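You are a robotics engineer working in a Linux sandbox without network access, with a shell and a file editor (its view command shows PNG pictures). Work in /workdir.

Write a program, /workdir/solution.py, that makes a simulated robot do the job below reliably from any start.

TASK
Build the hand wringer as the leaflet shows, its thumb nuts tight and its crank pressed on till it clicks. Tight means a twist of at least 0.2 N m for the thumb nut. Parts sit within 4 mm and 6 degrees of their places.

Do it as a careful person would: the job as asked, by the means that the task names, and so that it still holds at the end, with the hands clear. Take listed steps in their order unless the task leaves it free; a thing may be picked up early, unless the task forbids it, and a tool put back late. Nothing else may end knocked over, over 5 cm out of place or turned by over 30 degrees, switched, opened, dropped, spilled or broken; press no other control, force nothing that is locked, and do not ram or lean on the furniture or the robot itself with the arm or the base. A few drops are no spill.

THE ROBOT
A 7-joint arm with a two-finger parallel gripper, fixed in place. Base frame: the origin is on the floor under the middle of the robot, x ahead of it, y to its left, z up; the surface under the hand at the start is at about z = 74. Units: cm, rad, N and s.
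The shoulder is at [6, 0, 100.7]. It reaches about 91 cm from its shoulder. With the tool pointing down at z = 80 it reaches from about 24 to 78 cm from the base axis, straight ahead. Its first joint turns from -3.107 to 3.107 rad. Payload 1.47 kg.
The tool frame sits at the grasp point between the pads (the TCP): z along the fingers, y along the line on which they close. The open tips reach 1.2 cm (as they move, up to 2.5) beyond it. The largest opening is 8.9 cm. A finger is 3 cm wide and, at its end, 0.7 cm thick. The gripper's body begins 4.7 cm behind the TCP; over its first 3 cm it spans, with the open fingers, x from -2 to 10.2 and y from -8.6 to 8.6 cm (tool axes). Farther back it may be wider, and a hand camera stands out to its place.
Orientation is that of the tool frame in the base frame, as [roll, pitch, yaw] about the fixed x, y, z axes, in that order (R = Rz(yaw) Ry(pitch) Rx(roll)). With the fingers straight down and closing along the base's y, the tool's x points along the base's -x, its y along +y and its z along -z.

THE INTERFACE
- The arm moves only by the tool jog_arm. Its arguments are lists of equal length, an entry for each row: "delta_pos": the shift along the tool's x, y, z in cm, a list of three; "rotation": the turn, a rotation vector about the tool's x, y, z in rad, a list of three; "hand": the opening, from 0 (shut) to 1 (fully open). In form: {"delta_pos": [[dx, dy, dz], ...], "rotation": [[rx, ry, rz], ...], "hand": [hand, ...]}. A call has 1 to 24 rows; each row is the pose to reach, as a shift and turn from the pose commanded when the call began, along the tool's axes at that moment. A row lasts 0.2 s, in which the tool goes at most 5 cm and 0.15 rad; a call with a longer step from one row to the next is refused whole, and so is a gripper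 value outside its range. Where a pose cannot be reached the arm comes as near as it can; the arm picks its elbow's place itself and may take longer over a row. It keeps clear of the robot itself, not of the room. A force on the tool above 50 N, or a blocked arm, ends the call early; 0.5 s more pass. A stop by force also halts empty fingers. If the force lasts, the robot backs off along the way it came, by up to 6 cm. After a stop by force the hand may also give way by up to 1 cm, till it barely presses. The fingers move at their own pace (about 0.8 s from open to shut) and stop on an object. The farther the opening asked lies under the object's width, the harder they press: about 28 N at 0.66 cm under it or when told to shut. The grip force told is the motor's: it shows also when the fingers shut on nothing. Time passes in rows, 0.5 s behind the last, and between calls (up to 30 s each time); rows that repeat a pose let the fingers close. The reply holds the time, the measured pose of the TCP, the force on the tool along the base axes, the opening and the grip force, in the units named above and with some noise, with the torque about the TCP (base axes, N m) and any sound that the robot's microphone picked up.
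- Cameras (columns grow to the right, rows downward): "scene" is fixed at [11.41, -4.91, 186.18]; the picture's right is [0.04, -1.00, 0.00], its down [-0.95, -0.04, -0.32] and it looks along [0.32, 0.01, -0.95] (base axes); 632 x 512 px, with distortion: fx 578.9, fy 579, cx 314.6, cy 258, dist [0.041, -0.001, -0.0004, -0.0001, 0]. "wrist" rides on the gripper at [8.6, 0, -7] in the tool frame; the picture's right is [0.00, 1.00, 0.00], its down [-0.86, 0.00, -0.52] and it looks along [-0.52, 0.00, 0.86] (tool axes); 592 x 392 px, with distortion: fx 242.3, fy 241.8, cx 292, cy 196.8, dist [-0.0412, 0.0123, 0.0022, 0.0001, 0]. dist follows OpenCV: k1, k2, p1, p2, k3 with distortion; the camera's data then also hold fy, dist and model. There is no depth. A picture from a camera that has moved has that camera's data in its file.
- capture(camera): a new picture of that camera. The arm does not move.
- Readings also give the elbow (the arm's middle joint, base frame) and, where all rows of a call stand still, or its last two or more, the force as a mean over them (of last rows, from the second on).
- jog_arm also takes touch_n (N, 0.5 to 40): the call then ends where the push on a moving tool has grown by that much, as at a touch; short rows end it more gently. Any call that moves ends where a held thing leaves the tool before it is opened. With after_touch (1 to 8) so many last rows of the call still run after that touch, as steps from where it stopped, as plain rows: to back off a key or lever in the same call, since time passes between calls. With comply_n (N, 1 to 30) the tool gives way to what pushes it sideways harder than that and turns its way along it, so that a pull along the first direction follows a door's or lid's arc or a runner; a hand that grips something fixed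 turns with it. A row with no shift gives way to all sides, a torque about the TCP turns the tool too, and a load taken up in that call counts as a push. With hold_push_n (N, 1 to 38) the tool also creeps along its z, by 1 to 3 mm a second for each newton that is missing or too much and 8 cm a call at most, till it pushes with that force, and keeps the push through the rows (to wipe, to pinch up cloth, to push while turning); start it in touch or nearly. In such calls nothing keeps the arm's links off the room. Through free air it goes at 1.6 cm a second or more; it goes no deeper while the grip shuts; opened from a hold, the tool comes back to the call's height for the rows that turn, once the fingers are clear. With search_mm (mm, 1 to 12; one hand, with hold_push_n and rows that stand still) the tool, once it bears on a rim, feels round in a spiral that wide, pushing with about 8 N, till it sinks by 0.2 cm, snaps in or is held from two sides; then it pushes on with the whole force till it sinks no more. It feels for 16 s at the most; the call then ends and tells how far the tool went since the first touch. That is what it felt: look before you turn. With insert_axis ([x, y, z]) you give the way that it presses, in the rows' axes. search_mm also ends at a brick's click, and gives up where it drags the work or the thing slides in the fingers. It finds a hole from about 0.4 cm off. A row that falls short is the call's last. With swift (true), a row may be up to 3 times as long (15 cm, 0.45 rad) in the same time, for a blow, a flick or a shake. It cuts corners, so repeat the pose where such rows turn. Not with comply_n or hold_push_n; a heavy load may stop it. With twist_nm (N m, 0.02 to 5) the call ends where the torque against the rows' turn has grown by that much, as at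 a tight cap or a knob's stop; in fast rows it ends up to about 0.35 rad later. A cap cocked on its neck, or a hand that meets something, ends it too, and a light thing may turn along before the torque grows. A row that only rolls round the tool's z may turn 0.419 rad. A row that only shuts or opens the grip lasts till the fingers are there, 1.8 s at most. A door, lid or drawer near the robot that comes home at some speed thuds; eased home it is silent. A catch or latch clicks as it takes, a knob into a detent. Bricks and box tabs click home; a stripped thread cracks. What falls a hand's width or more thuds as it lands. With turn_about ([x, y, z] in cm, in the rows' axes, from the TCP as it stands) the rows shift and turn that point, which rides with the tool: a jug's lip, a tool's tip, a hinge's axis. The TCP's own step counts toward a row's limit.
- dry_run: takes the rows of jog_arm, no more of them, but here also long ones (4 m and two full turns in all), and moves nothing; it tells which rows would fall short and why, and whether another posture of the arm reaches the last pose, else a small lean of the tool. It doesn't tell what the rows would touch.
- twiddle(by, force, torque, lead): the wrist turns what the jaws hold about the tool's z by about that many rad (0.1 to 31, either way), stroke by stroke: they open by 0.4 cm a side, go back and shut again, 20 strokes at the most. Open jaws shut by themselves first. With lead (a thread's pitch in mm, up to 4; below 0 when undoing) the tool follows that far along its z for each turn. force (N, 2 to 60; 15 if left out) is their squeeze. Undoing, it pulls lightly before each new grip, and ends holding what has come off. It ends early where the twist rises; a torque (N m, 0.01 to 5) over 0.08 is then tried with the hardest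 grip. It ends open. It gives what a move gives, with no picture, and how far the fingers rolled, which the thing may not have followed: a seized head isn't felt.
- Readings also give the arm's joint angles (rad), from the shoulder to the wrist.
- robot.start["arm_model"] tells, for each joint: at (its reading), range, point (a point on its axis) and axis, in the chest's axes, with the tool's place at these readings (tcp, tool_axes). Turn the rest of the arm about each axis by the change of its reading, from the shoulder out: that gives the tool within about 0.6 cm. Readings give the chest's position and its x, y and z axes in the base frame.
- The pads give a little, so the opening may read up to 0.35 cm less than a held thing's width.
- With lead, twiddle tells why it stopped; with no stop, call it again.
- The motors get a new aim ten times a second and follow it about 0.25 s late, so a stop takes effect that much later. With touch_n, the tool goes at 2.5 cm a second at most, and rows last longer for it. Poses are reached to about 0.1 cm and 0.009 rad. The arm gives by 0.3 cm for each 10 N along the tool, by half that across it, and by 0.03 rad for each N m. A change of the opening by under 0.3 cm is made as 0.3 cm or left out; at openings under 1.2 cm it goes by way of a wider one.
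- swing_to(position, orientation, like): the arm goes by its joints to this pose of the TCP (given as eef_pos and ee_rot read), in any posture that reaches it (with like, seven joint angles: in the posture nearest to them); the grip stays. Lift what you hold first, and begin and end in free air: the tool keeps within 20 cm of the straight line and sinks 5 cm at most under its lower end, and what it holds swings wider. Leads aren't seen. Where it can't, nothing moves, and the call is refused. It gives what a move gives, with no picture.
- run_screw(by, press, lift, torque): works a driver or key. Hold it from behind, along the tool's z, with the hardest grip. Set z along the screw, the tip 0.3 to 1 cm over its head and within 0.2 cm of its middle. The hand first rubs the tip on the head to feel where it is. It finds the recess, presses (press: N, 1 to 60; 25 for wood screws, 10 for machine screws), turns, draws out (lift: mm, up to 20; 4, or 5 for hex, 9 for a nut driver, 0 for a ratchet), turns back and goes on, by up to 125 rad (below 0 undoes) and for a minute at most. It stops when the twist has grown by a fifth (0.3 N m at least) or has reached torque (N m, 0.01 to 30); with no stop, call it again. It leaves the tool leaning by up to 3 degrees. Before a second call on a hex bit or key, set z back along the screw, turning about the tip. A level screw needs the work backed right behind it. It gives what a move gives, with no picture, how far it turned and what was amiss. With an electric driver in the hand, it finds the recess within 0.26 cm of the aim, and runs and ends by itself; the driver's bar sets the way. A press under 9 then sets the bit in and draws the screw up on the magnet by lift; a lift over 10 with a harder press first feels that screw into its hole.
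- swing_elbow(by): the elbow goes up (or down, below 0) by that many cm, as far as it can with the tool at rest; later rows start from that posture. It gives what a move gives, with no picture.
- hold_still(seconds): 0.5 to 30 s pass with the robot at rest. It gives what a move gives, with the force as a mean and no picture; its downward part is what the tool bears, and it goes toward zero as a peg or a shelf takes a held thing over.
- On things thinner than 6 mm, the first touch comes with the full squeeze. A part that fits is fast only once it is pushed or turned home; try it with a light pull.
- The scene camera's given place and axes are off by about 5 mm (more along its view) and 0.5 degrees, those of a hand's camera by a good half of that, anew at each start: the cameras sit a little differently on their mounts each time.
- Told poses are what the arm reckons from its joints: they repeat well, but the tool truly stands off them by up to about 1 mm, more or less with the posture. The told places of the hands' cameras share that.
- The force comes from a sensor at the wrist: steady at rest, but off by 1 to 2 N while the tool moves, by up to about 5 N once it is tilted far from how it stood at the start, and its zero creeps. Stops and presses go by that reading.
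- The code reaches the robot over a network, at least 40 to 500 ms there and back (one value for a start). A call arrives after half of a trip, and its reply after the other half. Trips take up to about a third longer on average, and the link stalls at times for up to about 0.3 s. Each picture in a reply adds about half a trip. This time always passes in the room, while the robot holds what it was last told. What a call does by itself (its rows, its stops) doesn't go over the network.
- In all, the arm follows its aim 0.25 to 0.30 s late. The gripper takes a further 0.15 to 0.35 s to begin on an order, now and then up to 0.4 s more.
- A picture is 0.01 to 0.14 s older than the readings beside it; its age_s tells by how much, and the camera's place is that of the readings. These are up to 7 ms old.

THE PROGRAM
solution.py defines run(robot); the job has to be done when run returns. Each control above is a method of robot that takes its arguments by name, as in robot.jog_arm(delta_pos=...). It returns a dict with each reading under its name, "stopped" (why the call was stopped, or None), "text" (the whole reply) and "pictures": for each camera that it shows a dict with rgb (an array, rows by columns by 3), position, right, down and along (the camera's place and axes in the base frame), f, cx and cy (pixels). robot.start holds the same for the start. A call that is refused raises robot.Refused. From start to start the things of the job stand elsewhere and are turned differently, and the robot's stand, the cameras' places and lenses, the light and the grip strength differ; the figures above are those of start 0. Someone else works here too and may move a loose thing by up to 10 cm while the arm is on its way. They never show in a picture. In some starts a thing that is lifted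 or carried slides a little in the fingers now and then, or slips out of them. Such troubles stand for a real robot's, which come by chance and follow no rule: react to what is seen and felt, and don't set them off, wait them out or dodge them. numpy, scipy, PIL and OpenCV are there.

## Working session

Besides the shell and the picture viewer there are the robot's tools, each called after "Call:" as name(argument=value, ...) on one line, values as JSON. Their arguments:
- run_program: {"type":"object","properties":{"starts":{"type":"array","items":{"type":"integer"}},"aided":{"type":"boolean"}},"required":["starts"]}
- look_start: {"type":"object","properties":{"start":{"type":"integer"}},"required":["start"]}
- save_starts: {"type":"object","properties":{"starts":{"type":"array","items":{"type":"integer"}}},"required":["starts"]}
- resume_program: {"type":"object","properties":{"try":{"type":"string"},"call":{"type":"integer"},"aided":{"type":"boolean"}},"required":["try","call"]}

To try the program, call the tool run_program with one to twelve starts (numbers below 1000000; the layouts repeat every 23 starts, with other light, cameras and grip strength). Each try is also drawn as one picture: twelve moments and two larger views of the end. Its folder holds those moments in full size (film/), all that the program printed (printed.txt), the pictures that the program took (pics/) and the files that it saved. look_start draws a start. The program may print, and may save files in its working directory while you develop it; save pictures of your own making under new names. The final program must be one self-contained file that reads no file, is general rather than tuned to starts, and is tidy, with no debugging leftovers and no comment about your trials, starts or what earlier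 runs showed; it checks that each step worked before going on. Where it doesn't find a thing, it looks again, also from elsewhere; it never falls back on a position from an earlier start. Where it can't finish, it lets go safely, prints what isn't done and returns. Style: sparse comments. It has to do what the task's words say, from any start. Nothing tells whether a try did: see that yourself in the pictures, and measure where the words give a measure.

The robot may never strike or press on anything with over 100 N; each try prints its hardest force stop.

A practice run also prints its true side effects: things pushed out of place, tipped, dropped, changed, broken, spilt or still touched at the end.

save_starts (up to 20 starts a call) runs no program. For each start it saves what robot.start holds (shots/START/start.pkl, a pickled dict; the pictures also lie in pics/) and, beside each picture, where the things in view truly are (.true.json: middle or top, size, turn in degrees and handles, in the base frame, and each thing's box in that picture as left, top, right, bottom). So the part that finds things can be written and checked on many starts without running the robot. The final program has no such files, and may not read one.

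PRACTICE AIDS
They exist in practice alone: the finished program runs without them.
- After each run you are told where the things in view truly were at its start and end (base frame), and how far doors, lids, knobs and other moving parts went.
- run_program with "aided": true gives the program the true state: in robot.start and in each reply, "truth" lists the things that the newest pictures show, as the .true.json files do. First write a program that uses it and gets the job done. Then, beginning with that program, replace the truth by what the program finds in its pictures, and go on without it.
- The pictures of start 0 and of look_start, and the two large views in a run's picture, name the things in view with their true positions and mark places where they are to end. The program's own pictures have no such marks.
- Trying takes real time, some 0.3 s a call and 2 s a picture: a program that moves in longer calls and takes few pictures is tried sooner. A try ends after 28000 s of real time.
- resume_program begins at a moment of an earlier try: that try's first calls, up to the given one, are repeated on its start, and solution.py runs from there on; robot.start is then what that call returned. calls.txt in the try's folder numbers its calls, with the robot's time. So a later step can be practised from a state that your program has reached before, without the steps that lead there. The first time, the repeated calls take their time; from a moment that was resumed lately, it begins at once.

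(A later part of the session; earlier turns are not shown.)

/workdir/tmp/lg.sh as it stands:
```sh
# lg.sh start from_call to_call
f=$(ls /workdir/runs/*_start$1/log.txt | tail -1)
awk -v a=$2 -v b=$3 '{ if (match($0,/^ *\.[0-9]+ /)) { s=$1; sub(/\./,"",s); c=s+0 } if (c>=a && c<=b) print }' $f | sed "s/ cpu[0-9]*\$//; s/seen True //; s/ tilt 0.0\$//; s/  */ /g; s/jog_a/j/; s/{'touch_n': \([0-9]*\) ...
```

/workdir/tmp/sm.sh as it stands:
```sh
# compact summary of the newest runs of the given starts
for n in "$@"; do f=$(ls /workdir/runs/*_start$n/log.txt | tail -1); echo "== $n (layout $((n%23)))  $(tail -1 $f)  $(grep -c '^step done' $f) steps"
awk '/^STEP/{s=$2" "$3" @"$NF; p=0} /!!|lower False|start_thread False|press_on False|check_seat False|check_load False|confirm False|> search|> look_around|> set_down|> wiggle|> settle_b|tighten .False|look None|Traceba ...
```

Call:
run_program(starts=[322,329,333,334,335,337,339,340,341,342,343,344])

```text
start 322: the program ran to its end; ended at 1812 s after 602 calls; force stops 0; side effects: none; picture: runs/033_start322/film.png
truly, at the start (base frame, cm): wringer bed middle [47.5, -1.3, 82.5], turned 135.0 degrees; drip pan middle [46.8, 34.7, 75.7], turned 1.0 degrees; pedestal block middle [35.0, -28.8, 77.4], turned -2.0 degrees; wooden block middle [40.5, -28.8, 76.9], turned -2.0 degrees; pressure block middle [46.0, -28.8, 76.7], turned -2.0 degrees; pedestal block middle [35.0, -41.2, 77.4], turned 2.0 degrees; wooden block middle [40.5, -41.2, 76.9], turned 2.0 degrees; pressure block middle [46.0, -41.2, 76.7], turned 2.0 degrees; drive roller middle [47.3, 21.2, 76.9], turned -89.0 degrees; idle roller middle [47.0, 28.1, 76.9], turned -89.0 degrees; wringer bridge middle [46.6, 42.7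, 76.2], turned 1.0 degrees; pressure spring middle [30.7, -19.9, 75.2], turned 59.0 degrees; pressure spring middle [52.8, -38.4, 76.1], turned -160.0 degrees; pressure spring middle [51.2, -34.6, 76.1], turned 170.0 degrees; pressure spring middle [52.1, -51.3, 75.2], turned -67.0 degrees; thumb nut middle [49.6, -19.6, 74.8], turned -103.0 degrees
truly, at the end (base frame, cm): wringer bed middle [47.5, -1.4, 82.5], turned 135.0 degrees; drip pan middle [47.6, -1.4, 76.9], turned -45.0 degrees; pedestal block middle [55.5, -9.6, 78.6], turned 135.0 degrees; wooden block middle [55.6, -9.6, 83.1], turned 135.0 degrees; pressure block middle [39.4, 6.8, 87.0], turned -46.0 degrees; pedestal block middle [39.5, 6.7, 78.6], turned 134.0 degrees; wooden block middle [39.4, 6.8, 83.1], turned 135.0 degrees; pressure block middle [55.6, -9.6, 87.0], turned 135.0 degrees; drive roller middle [48.6, -2.6, 81.1], turned -135.0 degrees; idle roller middle [47.5, -1.5, 85.2], turned -136.0 degrees; wringer bridge middle [47.6, -1.4, 90.7], turned -46.0 degrees; pressure spring middle [57.7, -7.5, 88.2], turned 149.0 degrees; pressure spring middle [53.4, -11.7, 88.2], turned -114.0 degrees; pressure spring middle [41.6, 8.8, 88.2], turned -60.0 degrees; pressure spring middle [37.4, 4.7, 88.2], turned -83.0 degrees; thumb nut middle [53.5, -11.7, 91.0], turned -55.0 degrees

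start 329: the program ran to its end; ended at 2092 s after 771 calls; force stops 0; side effects: none; picture: runs/033_start329/film.png
truly, at the start (base frame, cm): wringer bed middle [34.1, 46.0, 82.5], turned 126.0 degrees; drip pan middle [15.2, 75.3, 75.7], turned 45.0 degrees; pedestal block middle [48.6, 22.1, 77.4], turned 43.0 degrees; wooden block middle [52.5, 26.0, 76.9], turned 43.0 degrees; pressure block middle [69.1, 10.8, 76.3], turned 51.0 degrees; pedestal block middle [57.4, 13.3, 77.4], turned 47.0 degrees; wooden block middle [61.3, 17.2, 76.9], turned 47.0 degrees; pressure block middle [65.2, 21.1, 76.7], turned 47.0 degrees; drive roller middle [24.9, 65.8, 76.9], turned -45.0 degrees; idle roller middle [19.9, 70.6, 76.9], turned -45.0 degrees; wringer bridge middle [9.5, 81.0, 76.2], turned 45.0 degrees; pressure spring middle [54.3, 10.5, 75.2], turned -57.0 degrees; pressure spring middle [62.4, 31.6, 76.1], turned -45.0 degrees; pressure spring middle [65.8, 25.7, 76.1], turned 117.0 degrees; pressure spring middle [77.9, 27.2, 76.1], turned -111.0 degrees; thumb nut middle [42.6, 27.7, 74.8], turned -122.0 degrees
truly, at the end (base frame, cm): wringer bed middle [34.1, 46.0, 82.5], turned 126.0 degrees; drip pan middle [34.2, 46.1, 76.9], turned 126.0 degrees; pedestal block middle [27.4, 55.3, 78.6], turned -54.0 degrees; wooden block middle [27.4, 55.4, 83.1], turned -54.0 degrees; pressure block middle [27.4, 55.4, 87.0], turned 126.0 degrees; pedestal block middle [40.9, 36.7, 78.6], turned 126.0 degrees; wooden block middle [41.0, 36.6, 83.1], turned 126.0 degrees; pressure block middle [41.0, 36.7, 87.0], turned 126.0 degrees; drive roller middle [33.2, 47.2, 81.1], turned 36.0 degrees; idle roller middle [34.2, 46.0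, 85.2], turned 36.0 degrees; wringer bridge middle [34.1, 46.0, 90.7], turned -54.0 degrees; pressure spring middle [29.8, 57.1, 88.2], turned 113.0 degrees; pressure spring middle [24.9, 53.6, 88.2], turned -24.0 degrees; pressure spring middle [38.5, 35.0, 88.2], turned 65.0 degrees; pressure spring middle [43.3, 38.5, 88.2], turned -96.0 degrees; thumb nut middle [29.8, 57.0, 91.0], turned -107.0 degrees

start 333: the program ran to its end; ended at 2314 s after 797 calls; force stops 0; side effects: none; picture: runs/033_start333/film.png
truly, at the start (base frame, cm): wringer bed middle [41.7, 7.1, 82.5], turned 0.0 degrees; drip pan middle [48.0, 51.9, 75.7], turned 1.0 degrees; pedestal block middle [35.0, -8.8, 77.4], turned -2.0 degrees; wooden block middle [40.5, -8.8, 76.9], turned -2.0 degrees; pressure block middle [39.3, -31.3, 75.8], turned -87.0 degrees; pedestal block middle [33.8, -20.8, 77.4], turned -110.0 degrees; wooden block middle [40.5, -21.2, 76.9], turned 2.0 degrees; pressure block middle [46.0, -21.2, 76.7], turned 2.0 degrees; drive roller middle [48.5, 38.3, 76.9], turned -89.0 degrees; idle roller middle [48.2, 45.3, 76.9], turned -89.0 degrees; wringer bridge middle [47.9, 59.9, 76.2], turned 1.0 degrees; pressure spring middle [46.0, -3.7, 76.1], turned 116.0 degrees; pressure spring middle [51.0, -21.4, 76.1], turned -158.0 degrees; pressure spring middle [47.1, -14.2, 76.1], turned 168.0 degrees; pressure spring middle [57.1, -32.0, 75.2], turned 5.0 degrees; thumb nut middle [55.4, -4.0, 75.7], turned -134.0 degrees
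truly, at the end (base frame, cm): wringer bed middle [41.7, 7.1, 82.5], turned 0.0 degrees; drip pan middle [41.7, 7.1, 76.9], turned 0.0 degrees; pedestal block middle [30.1, 7.0, 78.6], turned -180.0 degrees; wooden block middle [53.2, 7.1, 83.1], turned 0.0 degrees; pressure block middle [30.1, 7.0, 87.0], turned -180.0 degrees; pedestal block middle [53.2, 7.2, 78.6], turned -180.0 degrees; wooden block middle [30.1, 7.0, 83.1], turned 0.0 degrees; pressure block middle [53.2, 7.1, 87.0], turned 179.0 degrees; drive roller middle [43.2, 7.1, 81.1], turned -90.0 degrees; idle roller middle [41.8, 7.0, 85.2], turned -90.0 degrees; wringer bridge middle [41.6, 7.0, 90.7], turned 0.0 degrees; pressure spring middle [53.3, 4.1, 88.2], turned -154.0 degrees; pressure spring middle [30.1, 10.0, 88.2], turned -157.0 degrees; pressure spring middle [53.2, 10.1, 88.2], turned 125.0 degrees; pressure spring middle [30.1, 4.0, 88.2], turned -173.0 degrees; thumb nut middle [30.2, 4.0, 91.0], turned 117.0 degrees

start 334: the program ran to its end; ended at 2019 s after 752 calls; force stops 0; side effects: none; picture: runs/033_start334/film.png
truly, at the start (base frame, cm): wringer bed middle [39.4, 46.8, 82.5], turned -132.0 degrees; drip pan middle [13.4, 74.7, 75.7], turned 47.0 degrees; pedestal block middle [48.6, 22.1, 77.4], turned 43.0 degrees; wooden block middle [65.1, 7.7, 76.6], turned -5.0 degrees; pressure block middle [56.4, 29.9, 76.7], turned 43.0 degrees; pedestal block middle [57.4, 13.3, 77.4], turned 47.0 degrees; wooden block middle [61.3, 17.2, 76.9], turned 47.0 degrees; pressure block middle [65.2, 19.2, 76.7], turned 47.0 degrees; drive roller middle [23.5, 65.6, 76.9], turned -43.0 degrees; idle roller middle [18.2, 70.2, 76.9], turned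 -43.0 degrees; wringer bridge middle [7.5, 80.2, 76.2], turned 47.0 degrees; pressure spring middle [51.9, 12.5, 74.7], turned 140.0 degrees; pressure spring middle [57.9, 22.9, 76.1], turned 138.0 degrees; pressure spring middle [66.1, 29.9, 76.1], turned -56.0 degrees; pressure spring middle [81.1, 23.1, 75.2], turned -7.0 degrees; thumb nut middle [42.1, 27.8, 74.8], turned 173.0 degrees
truly, at the end (base frame, cm): wringer bed middle [39.4, 46.8, 82.5], turned -132.0 degrees; drip pan middle [39.4, 46.8, 76.9], turned 49.0 degrees; pedestal block middle [31.7, 38.2, 78.6], turned -132.0 degrees; wooden block middle [31.7, 38.1, 83.1], turned 48.0 degrees; pressure block middle [47.0, 55.4, 87.0], turned -132.0 degrees; pedestal block middle [47.1, 55.4, 78.6], turned -132.0 degrees; wooden block middle [47.1, 55.4, 83.1], turned -132.0 degrees; pressure block middle [31.7, 38.1, 87.0], turned -132.0 degrees; drive roller middle [38.4, 45.6, 81.1], turned 138.0 degrees; idle roller middle [39.4, 46.8, 85.2], turned -42.0 degrees; wringer bridge middle [39.4, 46.8, 90.7], turned 49.0 degrees; pressure spring middle [34.0, 36.2, 88.2], turned 94.0 degrees; pressure spring middle [29.6, 40.2, 88.2], turned 81.0 degrees; pressure spring middle [49.3, 53.4, 88.2], turned 113.0 degrees; pressure spring middle [44.8, 57.4, 88.2], turned 86.0 degrees; thumb nut middle [44.8, 57.4, 91.0], turned -166.0 degrees

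start 335: the program ran to its end; ended at 1927 s after 633 calls; force stops 0; side effects: none; picture: runs/033_start335/film.png
truly, at the start (base frame, cm): wringer bed middle [38.3, 40.7, 82.5], turned -107.0 degrees; drip pan middle [12.4, 68.7, 75.7], turned 44.0 degrees; pedestal block middle [48.6, 15.0, 77.4], turned 43.0 degrees; wooden block middle [52.5, 18.9, 76.9], turned 43.0 degrees; pressure block middle [56.4, 22.8, 76.7], turned 43.0 degrees; pedestal block middle [57.4, 6.2, 77.4], turned 47.0 degrees; wooden block middle [61.3, 10.1, 76.9], turned 47.0 degrees; pressure block middle [65.2, 14.0, 76.7], turned 47.0 degrees; drive roller middle [22.0, 59.0, 76.9], turned -46.0 degrees; idle roller middle [17.0, 63.9, 76.9], turned -46.0 degrees; wringer bridge middle [6.8, 74.4, 76.2], turned 44.0 degrees; pressure spring middle [59.1, 32.5, 76.1], turned 141.0 degrees; pressure spring middle [64.8, 21.4, 76.1], turned 121.0 degrees; pressure spring middle [76.4, 23.5, 76.1], turned 25.0 degrees; pressure spring middle [77.3, 13.2, 75.2], turned -108.0 degrees; thumb nut middle [44.6, 23.9, 74.8], turned -171.0 degrees
truly, at the end (base frame, cm): wringer bed middle [38.3, 40.7, 82.5], turned -107.0 degrees; drip pan middle [38.4, 40.7, 76.9], turned 73.0 degrees; pedestal block middle [34.9, 29.7, 78.6], turned 73.0 degrees; wooden block middle [41.8, 51.8, 83.1], turned 73.0 degrees; pressure block middle [35.0, 29.7, 87.0], turned 73.0 degrees; pedestal block middle [41.7, 51.8, 78.6], turned 73.0 degrees; wooden block middle [34.9, 29.7, 83.1], turned 73.0 degrees; pressure block middle [41.7, 51.8, 87.0], turned 73.0 degrees; drive roller middle [38.8, 42.2, 81.1], turned -17.0 degrees; idle roller middle [38.4, 40.7, 85.2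], turned -17.0 degrees; wringer bridge middle [38.3, 40.8, 90.7], turned 73.0 degrees; pressure spring middle [44.6, 50.9, 88.2], turned 137.0 degrees; pressure spring middle [32.1, 30.7, 88.2], turned 164.0 degrees; pressure spring middle [38.8, 52.7, 88.2], turned 131.0 degrees; pressure spring middle [37.8, 28.9, 88.2], turned -49.0 degrees; thumb nut middle [37.7, 28.9, 91.0], turned -119.0 degrees

start 337: the program ran to its end; ended at 1917 s after 628 calls; force stops 0; side effects: none; picture: runs/033_start337/film.png
truly, at the start (base frame, cm): wringer bed middle [47.5, -0.4, 82.5], turned 0.0 degrees; drip pan middle [46.8, 38.9, 75.7], turned -4.0 degrees; pedestal block middle [32.8, -26.3, 77.4], turned -138.0 degrees; wooden block middle [40.5, -23.8, 76.9], turned -2.0 degrees; pressure block middle [47.9, -46.7, 75.8], turned 83.0 degrees; pedestal block middle [35.0, -36.2, 77.4], turned 2.0 degrees; wooden block middle [40.5, -36.2, 76.9], turned 2.0 degrees; pressure block middle [46.0, -36.2, 76.7], turned 2.0 degrees; drive roller middle [46.1, 25.3, 76.9], turned -94.0 degrees; idle roller middle [46.4, 32.3, 76.9], turned -94.0 degrees; wringer bridge middle [47.3, 46.8, 76.2], turned -4.0 degrees; pressure spring middle [45.6, -22.7, 76.1], turned 165.0 degrees; pressure spring middle [54.8, -27.5, 76.1], turned 173.0 degrees; pressure spring middle [58.2, -37.5, 76.1], turned 130.0 degrees; pressure spring middle [57.1, -45.8, 75.2], turned -155.0 degrees; thumb nut middle [53.8, -14.5, 74.8], turned 154.0 degrees
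truly, at the end (base frame, cm): wringer bed middle [47.5, -0.4, 82.5], turned 0.0 degrees; drip pan middle [47.5, -0.3, 76.9], turned 0.0 degrees; pedestal block middle [36.0, -0.4, 78.6], turned 0.0 degrees; wooden block middle [36.0, -0.4, 83.1], turned 0.0 degrees; pressure block middle [59.1, -0.3, 87.0], turned 0.0 degrees; pedestal block middle [59.0, -0.4, 78.6], turned 179.0 degrees; wooden block middle [59.0, -0.3, 83.1], turned -179.0 degrees; pressure block middle [35.9, -0.3, 87.0], turned 0.0 degrees; drive roller middle [45.9, -0.4, 81.1], turned 90.0 degrees; idle roller middle [47.5, -0.3, 85.2], turned -90.0 degrees; wringer bridge middle [47.5, -0.4, 90.7], turned 0.0 degrees; pressure spring middle [36.0, 2.6, 88.2], turned -135.0 degrees; pressure spring middle [36.0, -3.5, 88.2], turned 127.0 degrees; pressure spring middle [59.0, 2.6, 88.2], turned 138.0 degrees; pressure spring middle [59.0, -3.4, 88.2], turned -80.0 degrees; thumb nut middle [36.0, -3.4, 91.0], turned -154.0 degrees

start 339: the program ran to its end; ended at 1853 s after 635 calls; force stops 0; side effects: none; picture: runs/033_start339/film.png
truly, at the start (base frame, cm): wringer bed middle [37.1, 37.9, 82.5], turned 56.0 degrees; drip pan middle [9.6, 63.6, 75.7], turned 42.0 degrees; pedestal block middle [45.1, 11.5, 77.4], turned 43.0 degrees; wooden block middle [49.0, 15.4, 76.9], turned 43.0 degrees; pressure block middle [52.9, 19.2, 76.7], turned 43.0 degrees; pedestal block middle [53.9, 2.7, 77.4], turned 47.0 degrees; wooden block middle [57.8, 6.6, 76.9], turned 47.0 degrees; pressure block middle [61.7, 10.5, 76.7], turned 47.0 degrees; drive roller middle [18.7, 53.5, 76.9], turned -48.0 degrees; idle roller middle [14.0, 58.7, 76.9], turned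 -48.0 degrees; wringer bridge middle [4.2, 69.6, 76.2], turned 42.0 degrees; pressure spring middle [43.4, 18.7, 76.1], turned 52.0 degrees; pressure spring middle [58.9, 21.0, 76.1], turned -45.0 degrees; pressure spring middle [63.0, 16.9, 76.1], turned -45.0 degrees; pressure spring middle [78.6, 14.8, 74.7], turned -121.0 degrees; thumb nut middle [55.1, 28.6, 75.7], turned -84.0 degrees
truly, at the end (base frame, cm): wringer bed middle [37.1, 37.9, 82.5], turned 56.0 degrees; drip pan middle [37.1, 37.9, 76.9], turned 56.0 degrees; pedestal block middle [43.6, 47.5, 78.6], turned -124.0 degrees; wooden block middle [30.7, 28.4, 83.1], turned -124.0 degrees; pressure block middle [43.6, 47.5, 87.0], turned 56.0 degrees; pedestal block middle [30.8, 28.3, 78.6], turned -125.0 degrees; wooden block middle [43.6, 47.5, 83.1], turned -124.0 degrees; pressure block middle [30.8, 28.2, 87.0], turned 56.0 degrees; drive roller middle [36.4, 36.6, 81.1], turned 146.0 degrees; idle roller middle [37.2, 37.9, 85.2], turned -34.0 degrees; wringer bridge middle [37.1, 37.9, 90.7], turned 56.0 degrees; pressure spring middle [41.1, 49.1, 88.2], turned 0.0 degrees; pressure spring middle [46.1, 45.8, 88.2], turned 117.0 degrees; pressure spring middle [28.3, 30.0, 88.2], turned -48.0 degrees; pressure spring middle [33.3, 26.7, 88.2], turned -32.0 degrees; thumb nut middle [46.0, 45.8, 91.0], turned -137.0 degrees

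start 340: the program ran to its end; ended at 1816 s after 614 calls; force stops 0; side effects: none; picture: runs/033_start340/film.png
truly, at the start (base frame, cm): wringer bed middle [49.5, 0.4, 82.5], turned 111.0 degrees; drip pan middle [49.0, 37.5, 75.7], turned 0.0 degrees; pedestal block middle [35.0, -23.8, 77.4], turned -2.0 degrees; wooden block middle [52.9, -47.0, 76.0], turned -134.0 degrees; pressure block middle [46.0, -23.8, 76.7], turned -2.0 degrees; pedestal block middle [35.0, -36.2, 77.4], turned 2.0 degrees; wooden block middle [40.5, -36.2, 76.9], turned 2.0 degrees; pressure block middle [46.0, -36.2, 76.7], turned 2.0 degrees; drive roller middle [49.2, 23.9, 76.9], turned -90.0 degrees; idle roller middle [49.0, 30.9, 76.9], turned -90.0 degrees; wringer bridge middle [49.0, 45.5, 76.2], turned 0.0 degrees; pressure spring middle [30.3, -30.6, 75.2], turned -99.0 degrees; pressure spring middle [51.5, -26.8, 76.1], turned -90.0 degrees; pressure spring middle [51.5, -32.6, 76.1], turned -90.0 degrees; pressure spring middle [41.9, -25.0, 76.1], turned 161.0 degrees; thumb nut middle [33.0, -15.4, 74.8], turned 68.0 degrees
truly, at the end (base frame, cm): wringer bed middle [49.5, 0.4, 82.5], turned 112.0 degrees; drip pan middle [49.6, 0.5, 76.9], turned -69.0 degrees; pedestal block middle [45.3, 11.1, 78.6], turned 112.0 degrees; wooden block middle [45.3, 11.2, 83.1], turned -68.0 degrees; pressure block middle [45.3, 11.2, 87.0], turned -68.0 degrees; pedestal block middle [53.8, -10.3, 78.6], turned 112.0 degrees; wooden block middle [53.8, -10.3, 83.1], turned 112.0 degrees; pressure block middle [53.8, -10.3, 87.0], turned 111.0 degrees; drive roller middle [50.2, -1.0, 81.1], turned -158.0 degrees; idle roller middle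 [49.5, 0.4, 85.2], turned -158.0 degrees; wringer bridge middle [49.6, 0.4, 90.7], turned -68.0 degrees; pressure spring middle [42.6, 10.0, 88.2], turned -92.0 degrees; pressure spring middle [48.2, 12.2, 88.2], turned 67.0 degrees; pressure spring middle [51.0, -11.4, 88.2], turned 53.0 degrees; pressure spring middle [56.6, -9.2, 88.2], turned -50.0 degrees; thumb nut middle [42.5, 10.0, 91.0], turned 151.0 degrees

start 341: the program ran to its end; ended at 2014 s after 728 calls; force stops 0; side effects: none; picture: runs/033_start341/film.png
truly, at the start (base frame, cm): wringer bed middle [29.1, 49.9, 82.5], turned -119.0 degrees; drip pan middle [8.7, 73.8, 75.7], turned 45.0 degrees; pedestal block middle [41.6, 22.1, 77.4], turned 43.0 degrees; wooden block middle [45.5, 26.0, 76.9], turned 43.0 degrees; pressure block middle [49.4, 29.8, 76.7], turned 43.0 degrees; pedestal block middle [50.3, 13.3, 77.4], turned 47.0 degrees; wooden block middle [54.2, 17.2, 76.9], turned 47.0 degrees; pressure block middle [58.1, 21.1, 76.7], turned 47.0 degrees; drive roller middle [18.3, 64.3, 76.9], turned -45.0 degrees; idle roller middle [13.3, 69.1, 76.9], turned -45.0 degrees; wringer bridge middle [3.1, 79.5, 76.2], turned 45.0 degrees; pressure spring middle [50.0, 43.1, 75.2], turned 169.0 degrees; pressure spring middle [69.1, 31.3, 76.1], turned -6.0 degrees; pressure spring middle [60.9, 25.1, 76.1], turned 102.0 degrees; pressure spring middle [54.4, 32.3, 76.1], turned -36.0 degrees; thumb nut middle [39.4, 32.0, 74.8], turned -48.0 degrees
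truly, at the end (base frame, cm): wringer bed middle [29.1, 49.9, 82.5], turned -119.0 degrees; drip pan middle [29.1, 49.9, 76.9], turned 61.0 degrees; pedestal block middle [34.8, 60.0, 78.6], turned -119.0 degrees; wooden block middle [23.5, 39.7, 83.1], turned -119.0 degrees; pressure block middle [23.6, 39.7, 87.0], turned -119.0 degrees; pedestal block middle [23.5, 39.8, 78.6], turned -119.0 degrees; wooden block middle [34.8, 60.0, 83.1], turned -119.0 degrees; pressure block middle [34.8, 60.0, 87.0], turned -119.0 degrees; drive roller middle [28.5, 48.6, 81.1], turned 151.0 degrees; idle roller middle [29.2, 49.9, 85.2], turned -29.0 degrees; wringer bridge middle [29.2, 49.9, 90.7], turned 61.0 degrees; pressure spring middle [26.2, 38.4, 88.2], turned 1.0 degrees; pressure spring middle [37.3, 58.5, 88.2], turned 105.0 degrees; thumb nut middle [32.0, 61.4, 91.0], turned -144.0 degrees; thumb nut middle [26.2, 38.4, 91.0], turned -20.0 degrees; thumb nut middle [37.3, 58.5, 91.0], turned -33.0 degrees

start 342: the program ran to its end; ended at 2333 s after 745 calls; force stops 0; side effects: none; picture: runs/033_start342/film.png
truly, at the start (base frame, cm): wringer bed middle [40.5, 38.9, 82.5], turned 18.0 degrees; drip pan middle [16.3, 63.7, 75.7], turned 48.0 degrees; pedestal block middle [78.5, 5.2, 76.5], turned -80.0 degrees; wooden block middle [50.4, 10.3, 76.9], turned 60.0 degrees; pressure block middle [60.0, 19.2, 76.7], turned 43.0 degrees; pedestal block middle [61.0, 2.7, 77.4], turned 47.0 degrees; wooden block middle [64.8, 6.6, 76.9], turned 47.0 degrees; pressure block middle [68.7, 10.5, 76.7], turned 47.0 degrees; drive roller middle [26.6, 54.8, 76.9], turned -42.0 degrees; idle roller middle [21.3, 59.3, 76.9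], turned -42.0 degrees; wringer bridge middle [10.4, 69.0, 76.2], turned 48.0 degrees; pressure spring middle [54.9, 17.5, 76.1], turned 63.0 degrees; pressure spring middle [72.1, 12.1, 76.1], turned -110.0 degrees; pressure spring middle [80.0, 22.1, 76.1], turned -80.0 degrees; pressure spring middle [77.6, 11.9, 76.1], turned -136.0 degrees; thumb nut middle [57.2, 29.4, 74.8], turned 49.0 degrees
truly, at the end (base frame, cm): wringer bed middle [40.5, 38.9, 82.5], turned 18.0 degrees; drip pan middle [40.6, 39.0, 76.9], turned 18.0 degrees; pedestal block middle [29.6, 35.3, 78.6], turned 18.0 degrees; wooden block middle [29.7, 35.3, 83.1], turned -161.0 degrees; pressure block middle [29.7, 35.3, 87.0], turned -162.0 degrees; pedestal block middle [51.5, 42.6, 78.6], turned -162.0 degrees; wooden block middle [51.5, 42.6, 83.1], turned -162.0 degrees; pressure block middle [51.5, 42.5, 87.0], turned -162.0 degrees; drive roller middle [39.2, 38.4, 81.1], turned 108.0 degrees; idle roller middle [40.6, 38.9, 85.2], turned -72.0 degrees; wringer bridge middle [40.5, 38.9, 90.7], turned 19.0 degrees; pressure spring middle [52.3, 39.7, 88.2], turned 127.0 degrees; pressure spring middle [28.7, 38.2, 88.2], turned -5.0 degrees; pressure spring middle [30.6, 32.5, 88.2], turned 18.0 degrees; pressure spring middle [50.6, 45.4, 88.2], turned -57.0 degrees; thumb nut middle [52.4, 39.7, 91.0], turned 80.0 degrees

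start 343: the program ran to its end; ended at 2051 s after 697 calls; force stops 0; side effects: none; picture: runs/033_start343/film.png
truly, at the start (base frame, cm): wringer bed middle [38.1, 38.1, 82.5], turned -134.0 degrees; drip pan middle [14.9, 67.2, 75.7], turned 43.0 degrees; pedestal block middle [48.6, 15.0, 77.4], turned 43.0 degrees; wooden block middle [53.5, 16.9, 76.9], turned -147.0 degrees; pressure block middle [56.4, 22.8, 76.7], turned 43.0 degrees; pedestal block middle [74.6, 21.2, 77.4], turned 155.0 degrees; wooden block middle [61.3, 10.1, 76.9], turned 47.0 degrees; pressure block middle [65.2, 14.0, 76.7], turned 47.0 degrees; drive roller middle [24.2, 57.3, 76.9], turned -47.0 degrees; idle roller middle [19.4, 62.3, 76.9], turned -47.0 degrees; wringer bridge middle [9.5, 73.1, 76.2], turned 43.0 degrees; pressure spring middle [54.9, 1.8, 75.2], turned 176.0 degrees; pressure spring middle [68.5, 16.3, 76.1], turned -87.0 degrees; pressure spring middle [63.4, 25.8, 76.1], turned 88.0 degrees; pressure spring middle [75.2, 10.5, 75.2], turned 90.0 degrees; thumb nut middle [52.6, 32.1, 74.8], turned 142.0 degrees
truly, at the end (base frame, cm): wringer bed middle [38.1, 38.1, 82.5], turned -134.0 degrees; drip pan middle [38.2, 38.2, 76.9], turned 46.0 degrees; pedestal block middle [30.2, 29.8, 78.6], turned -135.0 degrees; wooden block middle [30.2, 29.9, 83.1], turned 47.0 degrees; pressure block middle [46.1, 46.5, 87.0], turned -134.0 degrees; pedestal block middle [46.1, 46.5, 78.6], turned -133.0 degrees; wooden block middle [46.1, 46.5, 83.1], turned -134.0 degrees; pressure block middle [30.2, 29.8, 87.0], turned 46.0 degrees; drive roller middle [37.1, 37.0, 81.1], turned 136.0 degrees; idle roller middle [38.2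, 38.2, 85.2], turned -44.0 degrees; wringer bridge middle [38.2, 38.2, 90.7], turned 47.0 degrees; pressure spring middle [32.4, 27.8, 88.2], turned -88.0 degrees; pressure spring middle [48.2, 44.5, 88.2], turned 80.0 degrees; pressure spring middle [28.0, 31.9, 88.2], turned -16.0 degrees; pressure spring middle [43.9, 48.5, 88.2], turned -43.0 degrees; thumb nut middle [32.3, 27.8, 91.0], turned 34.0 degrees

start 344: the program ran to its end; ended at 1863 s after 668 calls; force stops 0; side effects: none; picture: runs/033_start344/film.png
truly, at the start (base frame, cm): wringer bed middle [33.7, 37.7, 82.5], turned -179.0 degrees; drip pan middle [9.0, 64.9, 75.7], turned 44.0 degrees; pedestal block middle [45.1, 11.5, 77.4], turned 43.0 degrees; wooden block middle [49.0, 15.4, 76.9], turned 43.0 degrees; pressure block middle [52.9, 19.2, 76.7], turned 43.0 degrees; pedestal block middle [53.9, 2.7, 77.4], turned 47.0 degrees; wooden block middle [56.4, 5.6, 76.9], turned 44.0 degrees; pressure block middle [61.7, 10.5, 76.7], turned 47.0 degrees; drive roller middle [18.6, 55.3, 76.9], turned -46.0 degrees; idle roller middle [13.6, 60.2, 76.9], turned -46.0 degrees; pressure spring middle [43.7, 22.8, 75.2], turned 179.0 degrees; pressure spring middle [59.6, 17.8, 76.1], turned 109.0 degrees; pressure spring middle [73.0, 20.6, 76.1], turned 127.0 degrees; pressure spring middle [70.2, 4.1, 75.2], turned 24.0 degrees; thumb nut middle [52.1, 27.2, 75.7], turned 54.0 degrees; thumb nut middle [65.8, 14.2, 75.7], turned -177.0 degrees
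truly, at the end (base frame, cm): wringer bed middle [33.7, 37.7, 82.5], turned -179.0 degrees; drip pan middle [33.7, 37.6, 76.9], turned 1.0 degrees; pedestal block middle [22.2, 37.5, 78.6], turned -180.0 degrees; wooden block middle [45.3, 37.8, 83.1], turned -179.0 degrees; pressure block middle [45.3, 37.8, 87.0], turned -179.0 degrees; pedestal block middle [45.3, 37.8, 78.6], turned -180.0 degrees; wooden block middle [22.1, 37.5, 83.1], turned -179.0 degrees; pressure block middle [22.1, 37.5, 87.0], turned -179.0 degrees; drive roller middle [35.4, 37.7, 81.1], turned -89.0 degrees; idle roller middle [33.8, 37.6, 85.2], turned -89.0 degrees; wringer bridge middle [33.7, 37.7, 90.7], turned 1.0 degrees; pressure spring middle [22.3, 34.6, 88.2], turned -45.0 degrees; pressure spring middle [45.2, 34.9, 88.2], turned 108.0 degrees; pressure spring middle [45.2, 40.9, 88.2], turned 79.0 degrees; pressure spring middle [22.2, 40.6, 88.2], turned 120.0 degrees; thumb nut middle [45.2, 34.8, 91.0], turned 16.0 degrees
```

```bash
cd /workdir; cp -r src tmp/src_033; bash tmp/sm.sh 322 329 333 334 335 337 339 340 341 342 343 344; for d in runs/033_*; do echo $d; head -c 400 $d/printed.txt; done
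```

```text
== 322 (layout 0)  END real 3772 cpu 121  19 steps
== 329 (layout 7)  END real 4246 cpu 191  19 steps
 pressure block @208
    > wiggle
 thumb nut @415
    .434 jog_a 5 [ 0.02 -0.02 -11.25] t820 [42.62, 27.7, 97.49] F [0.1, -0.3, 0.1] [0.03, 0.01, -0.03] w 0.0 thud row 4: the held thing left th
    !! mount Lost the thumb nut slipped out of the fingers
    > look_around thumb nut
 thumb nut @505
    > set_down
    confirm False seen True s0.08 d[-0.02 0. 0.01] a[-0.05 0.01 -0.25] 
    !! pick Trouble the thumb nut has been moved
    > set_down
 thumb nut @597
    > set_down
 crank [15.1 @695
    > set_down
== 333 (layout 11)  END real 4811 cpu 160  19 steps
 bridge [ @370
    > wiggle
    > wiggle
    > wiggle
    > wiggle
    lower False left [-0.15 0.02 0.42]
    > wiggle
 thumb nut @512
    .537 swing t1390 [52.27, 18.09, 104.08] F [0.3, -0.1, -0.9] [-0.12, 0.02, -0.01] w 0.0 thud, thud the held thing left the tool; the command
    !! find_bed Lost the thumb nut slipped out of the fingers
    > look_around thumb nut
 thumb nut @585
    > set_down
    > set_down
 crank [15.1 @711
    !! mount Lost the crank slipped out of the fingers
    > look_around crank
== 334 (layout 12)  END real 4101 cpu 199  19 steps
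 spring [11.5 @273
    > wiggle
 thumb nut @394
    confirm False seen True s0.00 d[-0. 0. 0.] a[ 0. -0. -0.] 
    !! pick Trouble the thumb nut has been moved
    !! mount NoWay a pose is out of reach
    > set_down
    !! mount NoWay a pose is out of reach
    > set_down
    !! mount NoWay a pose is out of reach
    > set_down
 thumb nut @500
    look None
 thumb nut @538
    > set_down
 crank [15.1 @678
    > set_down
== 335 (layout 13)  END real 4052 cpu 160  19 steps
 wooden block @152
    confirm False seen True s0.00 d[-0.01 -0.01 -0. ] a[ 0.01 -0.01 0.22] 
    !! pick Trouble the wooden block has been moved
    look None
 spring [-11.5 @316
    > wiggle
== 337 (layout 15)  END real 3909 cpu 132  19 steps
 wooden block @124
    > wiggle
    > wiggle
    > wiggle
    > wiggle
== 339 (layout 17)  END real 3983 cpu 136  19 steps
== 340 (layout 18)  END real 3982 cpu 119  19 steps
 bridge [ @370
    > wiggle
== 341 (layout 19)  END real 4314 cpu 192  19 steps
 spring [11.5 @292
    > wiggle
    > wiggle
    > wiggle
    > wiggle
 bridge [ @384
    > wiggle
 thumb nut @453
    .467 jog_a 7 [ -1.28 2.7 -15. ] t1050 [70.06, 21.26, 91.24] F [0.4, -0.4, 0.7] [0.06, 0.07, -0.02] w 0.0 thud row 5: the held thing left th
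    !! mount Lost the thumb nut slipped out of the fingers
    > look_around thumb nut
 thumb nut @558
    > set_down
    > set_down
== 342 (layout 20)  END real 4949 cpu 199  19 steps
 wooden block @151
    > wiggle
    > wiggle
    > wiggle
    > wiggle
 pressure block @210
    !! pick Trouble the pressure block was not gripped
 spring [-11.5 @274
    > wiggle
 spring [11.5 @303
    > wiggle
    > wiggle
    > wiggle
    lower False left [-0.05 0.51 3.89]
    > wiggle
    > wiggle
    > wiggle
    lower False left [-0.24 0.87 1.52]
    > wiggle
    > wiggle
    lower False left [0.03 0.52 3.91]
    > wiggle
    > wiggle
 thumb nut @558
    > set_down
    !! set_down Lost the thumb nut slipped out of the fingers
    > look_around thumb nut
 crank [15.1 @650
    !! pick Lost the crank slipped out of the fingers
    > look_around crank
    > set_down
== 343 (layout 21)  END real 4006 cpu 163  19 steps
 thumb nut @479
    !! pick Trouble the thumb nut was not gripped
    !! pick Trouble the thumb nut was not gripped
    > set_down
    > set_down
== 344 (layout 22)  END real 3978 cpu 138  19 steps
 pedestal block @53
    .70 jog_a 6 [ -0.01 -0.01 -12.86] t155 [53.9, 2.72, 94.87] F [-0.4, -0.3, -0.2] [0.04, -0.06, 0.01] w 0.0 thud row 4: the held thing left t
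    !! mount Lost the pedestal block slipped out of the fingers
    > look_around pedestal block
 wooden block @153
    !! pick Lost the wooden block slipped out of the fingers
    > look_around wooden block
runs/033_start322
runs/033_start329
runs/033_start333
runs/033_start334
runs/033_start335
runs/033_start337
runs/033_start339
runs/033_start340
runs/033_start341
runs/033_start342
runs/033_start343
runs/033_start344
```

View /workdir/runs/033_start322/film.png

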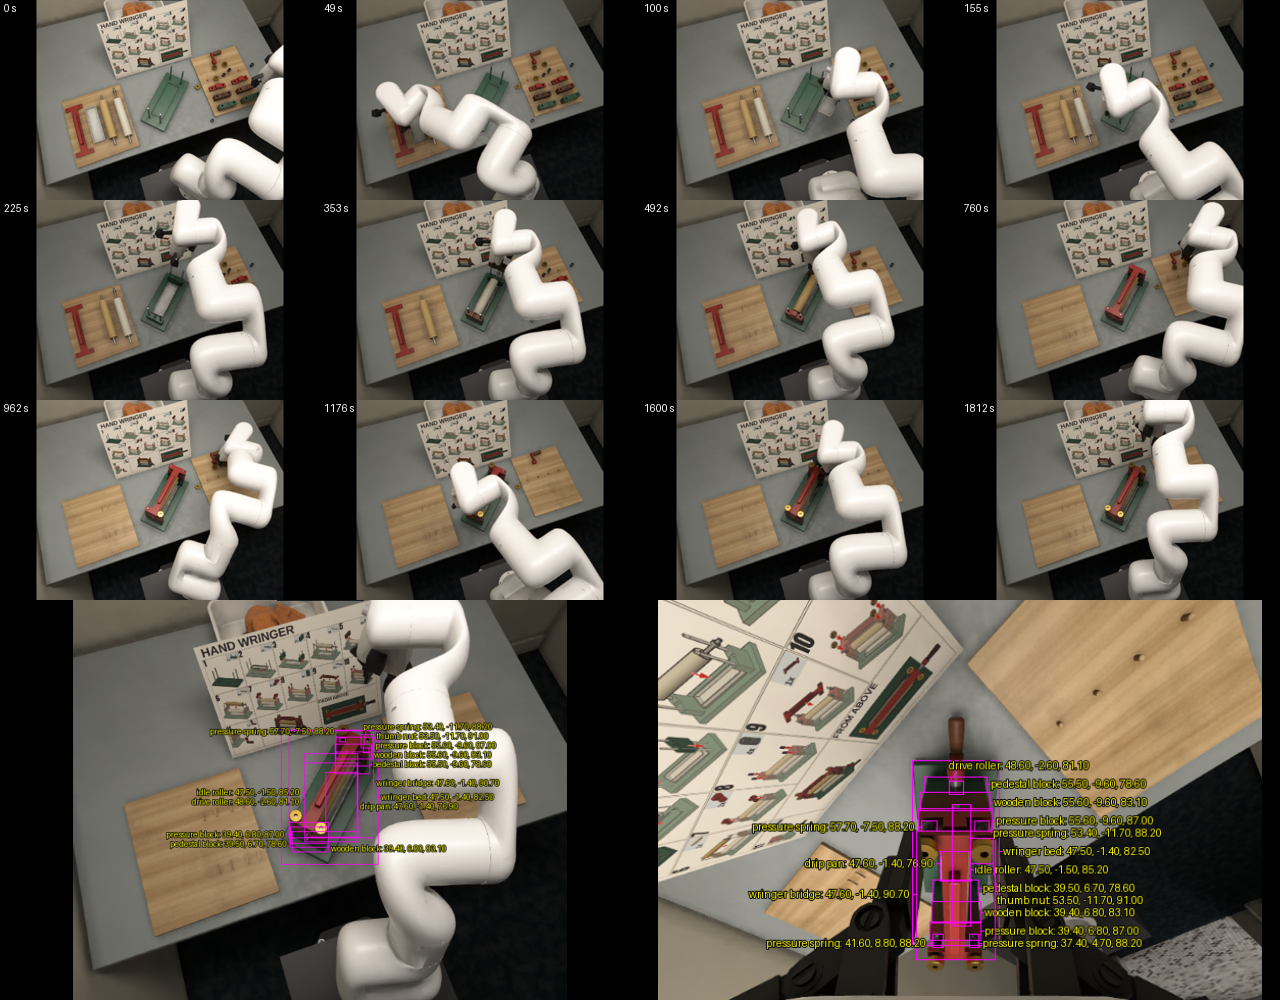

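```bash
cd /workdir && bash tmp/lg.sh 334 394 500 170 | grep -v "^ *snap\|^ *\.[0-9]* j [0-9]* \[0\. 0\. 0\.\]" | head -120
```

```text
 look at thumb nut [70.26 31.17 75.7 ] yaw 0.0 tilt 0.0 s0.68 
 .396 swing t785 [69.97 30.49 87.62] F [0.1 0.0 0.7] [-0.01 0.0 0.01] w 8.85 
 .398 swing t788 [69.58 31.36 87.63] F [0.1 -0.2 0.3] [0.03 0.01 0.01] w 8.85 
 look thumb nut [70.29 31.19 75.71] yaw 0.0 tilt 0.0 s0.60 
 plan 1.0+1.0 w2.6/4.0/4.0 l0/0 p[0. 0. 0.5] drop 0.0
 > pick
 .401 j 2 [ 0.32 -0.03 4.72] t799 [70.26 31.22 83.04] F [0.0 -0.4 0.6] [0.06 -0.01 -0.01] w 3.95 
 confirm False s0.00 d[-0. 0. 0.] a[ 0. -0. -0.] 
 !! pick Trouble the thumb nut has been moved
 look at thumb nut [42.02 27.72 74.76] yaw -0.0 tilt 0.0 s0.65 
 .404 j 4 [-2.27 1.96 -9. ] t803 [67.55 29.89 91.99] F [0.1 -0.2 1.0] [0.03 0.02 0.0] w 8.85 
 .405 swing t805 [41.88 26.99 92.01] F [0.1 0.1 0.4] [-0.01 0.0 0.0] w 8.85 
 .406 j 3 [-0.49 0. 5.25] t807 [41.86 27.04 86.7] F [0.3 0.0 0.3] [0.0 0.03 0.01] w 8.85 
 .408 j 3 [ 0.56 0. -5.97] t808 [41.8 26.99 92.68] F [0.1 -0.2 0.5] [0.02 0.01 0.01] w 8.85 
 .409 swing t811 [41.3 27.77 92.69] F [0.1 -0.3 0.6] [0.04 0.02 0.01] w 8.85 
 .410 j 3 [-0.56 0. 5.97] t812 [41.27 27.74 86.7] F [0.1 -0.2 0.8] [0.03 0.02 0.0] w 8.85 
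 look thumb nut [42.08 27.72 74.79] yaw -0.0 tilt 0.0 s0.71 
 plan 1.7+1.0 w2.6/4.0/4.0 l0/0 p[0. 0. 0.5] drop 0.0
 > pick
 .413 j 7 [ 0.36 -0.01 4.7 ] t820 [42.08 27.74 82.01] F [0.1 0.4 0.4] [-0.05 0.01 0.0] w 3.95 
 confirm True s0.70 d[-0. 0. 0.02] a[-0.09 0. 0. ] 
 .415 j 5 [-0.01 -0.01 4.38] T5 t823 [42.1 27.71 77.65] F [0.2 -0.1 0.4] [0.01 0.01 0.01] w 3.95 
 .416 j 4 [-0. -0. 0.6] T5 t824 [42.12 27.72 77.1] F [0.2 0.0 0.7] [0.0 0.02 0.02] w 3.95 
 memorise d[-0.01 0. -0.01] a[-0. 0.52 -0. ] 
 .419 j 4 [ 0.01 0.01 -5. ] t828 [42.07 27.74 82.15] F [-0.1 0.1 0.0] [-0.01 -0.01 0.0] w 2.69 
 > mount
 !! mount NoWay a pose is out of reach
 > lay_aside
 > set_down
 .420 j 5 [ 0.01 0.02 -11.87] t830 [42.07 27.72 93.98] F [0.3 -0.1 0.1] [0.02 0.03 0.01] w 2.69 
 .421 swing t832 [50.09 24.02 93.94] F [0.2 -0.2 0.3] [0.02 0.01 0.0] w 2.69 
 .422 j 5 [ 0.1 0. 12. ] t834 [50.05 24.04 81.93] F [0.2 -0.3 0.2] [0.05 0.01 0.01] w 2.69 
 check_load True s0.80 d[-0.08 0.01 0.08] a[0.01 0.29 0. ] 
 .424 j 1 [ 0.09 -0.01 -0.08] t835 [50.16 24.02 82.0] F [0.2 -0.4 0.2] [0.06 0.02 0.0] w 2.69 
 .425 j 7 [ 0.04 -0. 3. ] T4 t837 [50.13 24.09 78.97] F [0.3 0.1 0.1] [-0.01 0.03 0.01] w 2.69 
 .426 j 8 [ 0.01 -0. 1.1 ] T4 t839 [50.17 24.11 78.0] F [-0.1 0.0 0.8] [0.0 -0.02 0.01] w 2.69 
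 .428 j 3 [-0.08 0. -6. ] t842 [50.15 24.09 83.98] F [-0.1 -0.2 0.6] [0.02 -0.02 0.01] w 4.09 
 look at thumb nut [50.05 24.05 75.64] yaw 73.5 tilt 0.4 s0.80 
 .430 j 6 [-0.69 0.47 -3.65] t846 [49.81 23.33 87.58] F [-0.1 0.0 0.8] [-0.01 -0.02 0.0] w 8.88 
 .432 swing t848 [49.34 24.24 87.63] F [0.1 -0.3 0.8] [0.03 0.01 0.01] w 8.88 
 look thumb nut [50.06 24.03 75.63] yaw 73.5 tilt 0.4 s0.72 
 plan 0.7+1.0 w2.6/4.0/4.0 l-0/0 p[0. 0. 0.5] drop 0.0
 > pick
 .435 swing t857 [50.05 24.07 82.92] F [-0.1 -0.3 0.7] [0.04 -0.03 0.01] w 4.0 
 confirm True s0.66 d[ 0.01 -0. 0.01] a[ 0.1 -0.05 0. ] 
 .437 j 5 [-0.04 0.01 4.39] T5 t860 [50.05 24.02 78.53] F [0.1 -0.1 0.8] [0.01 0.0 0.0] w 4.0 
 .438 j 4 [-0.01 0. 0.6 ] T5 t861 [50.06 24.06 77.88] F [0.1 -0.1 0.7] [0.0 0.0 0.01] w 4.0 
 memorise d[ 0.02 0. -0.01] a[ 0. 0.3 -0. ] 
 .441 j 4 [ 0.05 -0. -5. ] t865 [50.06 24.0 82.92] F [-0.1 -0.2 0.3] [0.03 -0.04 -0.01] w 2.69 
 > mount
 !! mount NoWay a pose is out of reach
 > lay_aside
 > set_down
 .442 j 7 [-0.01 -0.02 0.98] t867 [50.0 23.99 81.88] F [-0.1 0.0 0.0] [-0.01 -0.03 0.01] w 2.69 
 check_load True s0.82 d[-0.12 0. 0.12] a[-0.02 -0.08 0. ] 
 .444 j 1 [ 0.11 0. -0.12] t868 [50.16 24.02 82.09] F [-0.1 -0.1 0.2] [0.02 -0.02 0.01] w 2.69 
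 .445 j 7 [0.03 0. 3. ] T4 t870 [50.15 24.0 79.02] F [0.0 -0.1 0.4] [0.0 -0.01 0.01] w 2.69 
 .446 j 8 [0.01 0. 1.1 ] T4 t872 [50.18 24.0 77.9] F [0.3 -0.1 0.2] [0.02 0.03 0.0] w 2.69 
 .448 j 3 [-0.06 -0. -6. ] t875 [50.18 24.05 83.97] F [0.1 0.0 0.6] [0.0 0.02 0.0] w 4.09 
 look at thumb nut [50.03 23.96 75.53] yaw 28.8 tilt 0.1 s0.82 
 .450 swing t879 [49.78 23.31 87.5] F [0.1 0.1 0.5] [-0.02 -0.01 0.0] w 8.85 
 .452 swing t882 [49.3 24.11 87.51] F [0.3 0.0 0.7] [0.01 0.04 -0.01] w 8.85 
 look thumb nut [50.17 24. 75.67] yaw -0.0 tilt 0.0 s0.70 
 plan 0.7+1.0 w2.6/4.0/4.0 l-0/0 p[0. 0. 0.5] drop 0.0
 > pick
 .455 swing t890 [50.16 24.01 82.89] F [0.4 -0.1 0.9] [0.02 0.04 0.01] w 4.03 
 confirm True s0.65 d[ 0.01 -0.02 0.03] a[ 0.08 -0.17 -0. ] 
 .457 j 5 [-0.01 0.02 4.37] T5 t892 [50.21 24.02 78.55] F [0.1 0.0 0.7] [0.0 0.0 0.01] w 4.03 
 .458 j 4 [-0. -0. 0.6] T5 t894 [50.22 24.02 77.98] F [0.0 -0.2 0.9] [0.03 -0.01 0.02] w 4.03 
 memorise d[0.03 0. 0.02] a[ 0.01 0.43 -0. ] 
 .461 j 4 [ 0.02 0.01 -5. ] t898 [50.16 23.96 82.95] F [0.3 -0.2 0.1] [0.02 0.04 0.01] w 2.63 
 > mount
 !! mount NoWay a pose is out of reach
 > lay_aside
 > set_down
 .462 j 3 [-0.06 -0.13 1. ] t899 [50.09 24.04 81.97] F [0.2 -0.1 0.1] [0.02 0.02 0.01] w 2.63 
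 check_load True s0.85 d[-0.11 0. 0.11] a[ 0. -0.19 0. ] 
 .464 j 1 [ 0.11 -0. -0.11] t900 [50.22 24.05 82.08] F [0.2 -0.3 0.2] [0.03 0.02 0.0] w 2.63 
 .465 j 7 [ 0.02 -0. 3. ] T4 t902 [50.14 24.11 79.06] F [0.1 -0.1 0.3] [0.01 0.0 0.01] w 2.63 
 .466 j 8 [ 0.01 -0. 1.1 ] T4 t904 [50.21 24.1 77.96] F [-0.2 -0.3 0.8] [0.05 -0.03 0.02] w 2.63 
 .468 j 3 [-0.04 0. -6. ] t907 [50.11 24.06 84.02] F [0.1 -0.1 0.6] [0.02 0.01 0.0] w 3.95 
 look at thumb nut [50.09 24.02 75.54] yaw -16.3 tilt 0.2 s0.85 
 .470 j 6 [-0.66 0.51 -3.51] t911 [49.85 23.35 87.51] F [0.2 -0.2 0.7] [0.03 0.01 0.0] w 8.88 
 .472 swing t914 [49.32 24.15 87.43] F [0.3 -0.1 1.0] [0.02 0.04 0.02] w 8.88 
 look thumb nut [50.15 24.05 75.66] yaw -0.0 tilt 0.0 s0.70 
 plan 0.7+1.0 w2.6/4.0/4.0 l-0/0 p[0. 0. 0.5] drop 0.0
 > pick
 .475 swing t922 [50.23 24.05 82.89] F [0.1 -0.5 0.7] [0.06 0.0 0.01] w 4.0 
 confirm True s0.66 d[ 0.01 -0.01 0.01] a[ 0.19 -0.19 -0. ] 
 .477 j 5 [-0.01 0.01 4.39] T5 t924 [50.16 24.09 78.58] F [0.1 -0.4 0.9] [0.06 0.0 0.02] w 4.0 
 .478 j 4 [-0. -0. 0.6] T5 t926 [50.13 24.09 77.98] F [0.1 -0.2 1.0] [0.03 -0.01 0.02] w 4.0 
 memorise d[ 0.02 0. -0. ] a[0. 0.16 0. ] 
 .481 j 4 [ 0.02 0. -5. ] t929 [50.16 24.02 82.96] F [0.0 -0.2 0.0] [0.03 -0.01 0.0] w 2.69 
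 > mount
 .482 j 7 [ 0.07 0. -15. ] t931 [50.12 24.03 97.98] F [0.2 -0.2 -0.2] [0.03 0.02 0.01] w 2.69 
 .483 swing t933 [43.07 54.93 97.93] F [-0.3 0.0 0.1] [0.03 -0.05 0.02] w 2.69 
 .484 j 1 [1.39 0.58 1.39] t934 [44.0 56.13 96.5] F [0.2 -0.5 -0.3] [0.07 0.01 0.02] w 2.69 
 .485 j 1 [1.39 0.58 1.39] T12 t936 [44.86 57.37 95.21] F [0.0 -0.2 0.1] [0.02 -0.01 0.01] w 2.69 
 check_load True s0.70 d[ 0. 0.01 -0.01] a[ 0. -0.41 0. ] 
 track_bed True s0.52 d[-0.01 0.02 0.02] a[ 0. -0. -0.03]
 > to [44.82 57.35 93.31]
 .487 j 3 [-0. -0.02 0.6 ] T5 t937 [44.81 57.33 94.57] F [0.15 -0.05 -0.05] [0.06 -0.01 0.01] w 2.69 
 .488 j 17 [-0. 0. 1.] T3 t940 [44.8 57.31 94.0] F [-0.1 -1.1 0.6] [-0.01 0.03 0.01] w 2.69 row 11: TOUCH; the commanded pose now lies on the rows line as far along as th
 .489 j 15 [0.01 0.01 0.03] t944 [44.78 57.36 93.98] F [-2.4 -2.4 0.7] [0.07 0.03 0.04] w 2.69 
 .490 j 5 [-0. 0. 0.2] T3 t945 [44.78 57.36 93.98] F [-2.8 -2.5 3.4] [0.0 0.06 0.02] w 2.69 
 start_thread True left [-0.04 0.01 0.67]
 .492 j 13 [ 0. 0.01 -0.39] t951 [44.81 57.38 94.19] F [0.2 -0.5 0.7] [0.08 0.03 0.0] w 4.09 
 .493 twidd {by: 31 torque: 0.28 lead: 1.25} t1015 [44.83 57.48 93.95] F [0.18 -0.66 0.63] [0.05 -0.01 0.01] w 4.03 (fingers rolled 18.85) (strokes 7)
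 .494 j 2 [ 0. -0. 0.16] T5 t1016 [44.85 57.43 93.83] F [0.1 -0.5 0.7] [0.08 0.0 0.01] w 4.03 
 .495 twidd {by: 31 torque: 0.28 lead: 1.25} t1078 [44.71 57.21 93.67] F [0.93 0.46 0.46] [0.03 0.06 0.01] w 4.03 (fingers rolled 15.708) (strokes 6)
 .496 j 2 [0. 0. 0.19] T5 t1079 [44.71 57.22 93.48] F [0.4 -0.2 0.9] [0.03 0.04 0.01] w 4.03 
 .497 twidd {by: 31 torque: 0.28 lead: 1.25} t1104 [44.84 57.31 93.44] F [0.25 -0.29 0.72] [0.05 -0.01 0.0] w 3.95 the twist at the wrist rose to the torque asked for (fi
 tighten (True 36.443) left [ 0.01 -0.04 0. ]
 .499 j 4 [ 0. -0.07 -6. ] t1106 [44.75 57.26 97.32] F [0.4 -0.3 0.4] [0.05 0.07 0.0] w 3.95 
 track_bed True s0.71 d[ 0.04 0.03 -0.02] a[ 0. -0. 0.]
 check_seat True s0.56 d[ 0.05 -0.03 0.15] a[ 1.47 -0.86 -0.02] 
step done
STEP thumb nut [11.5 3. 16.2] call 500
```

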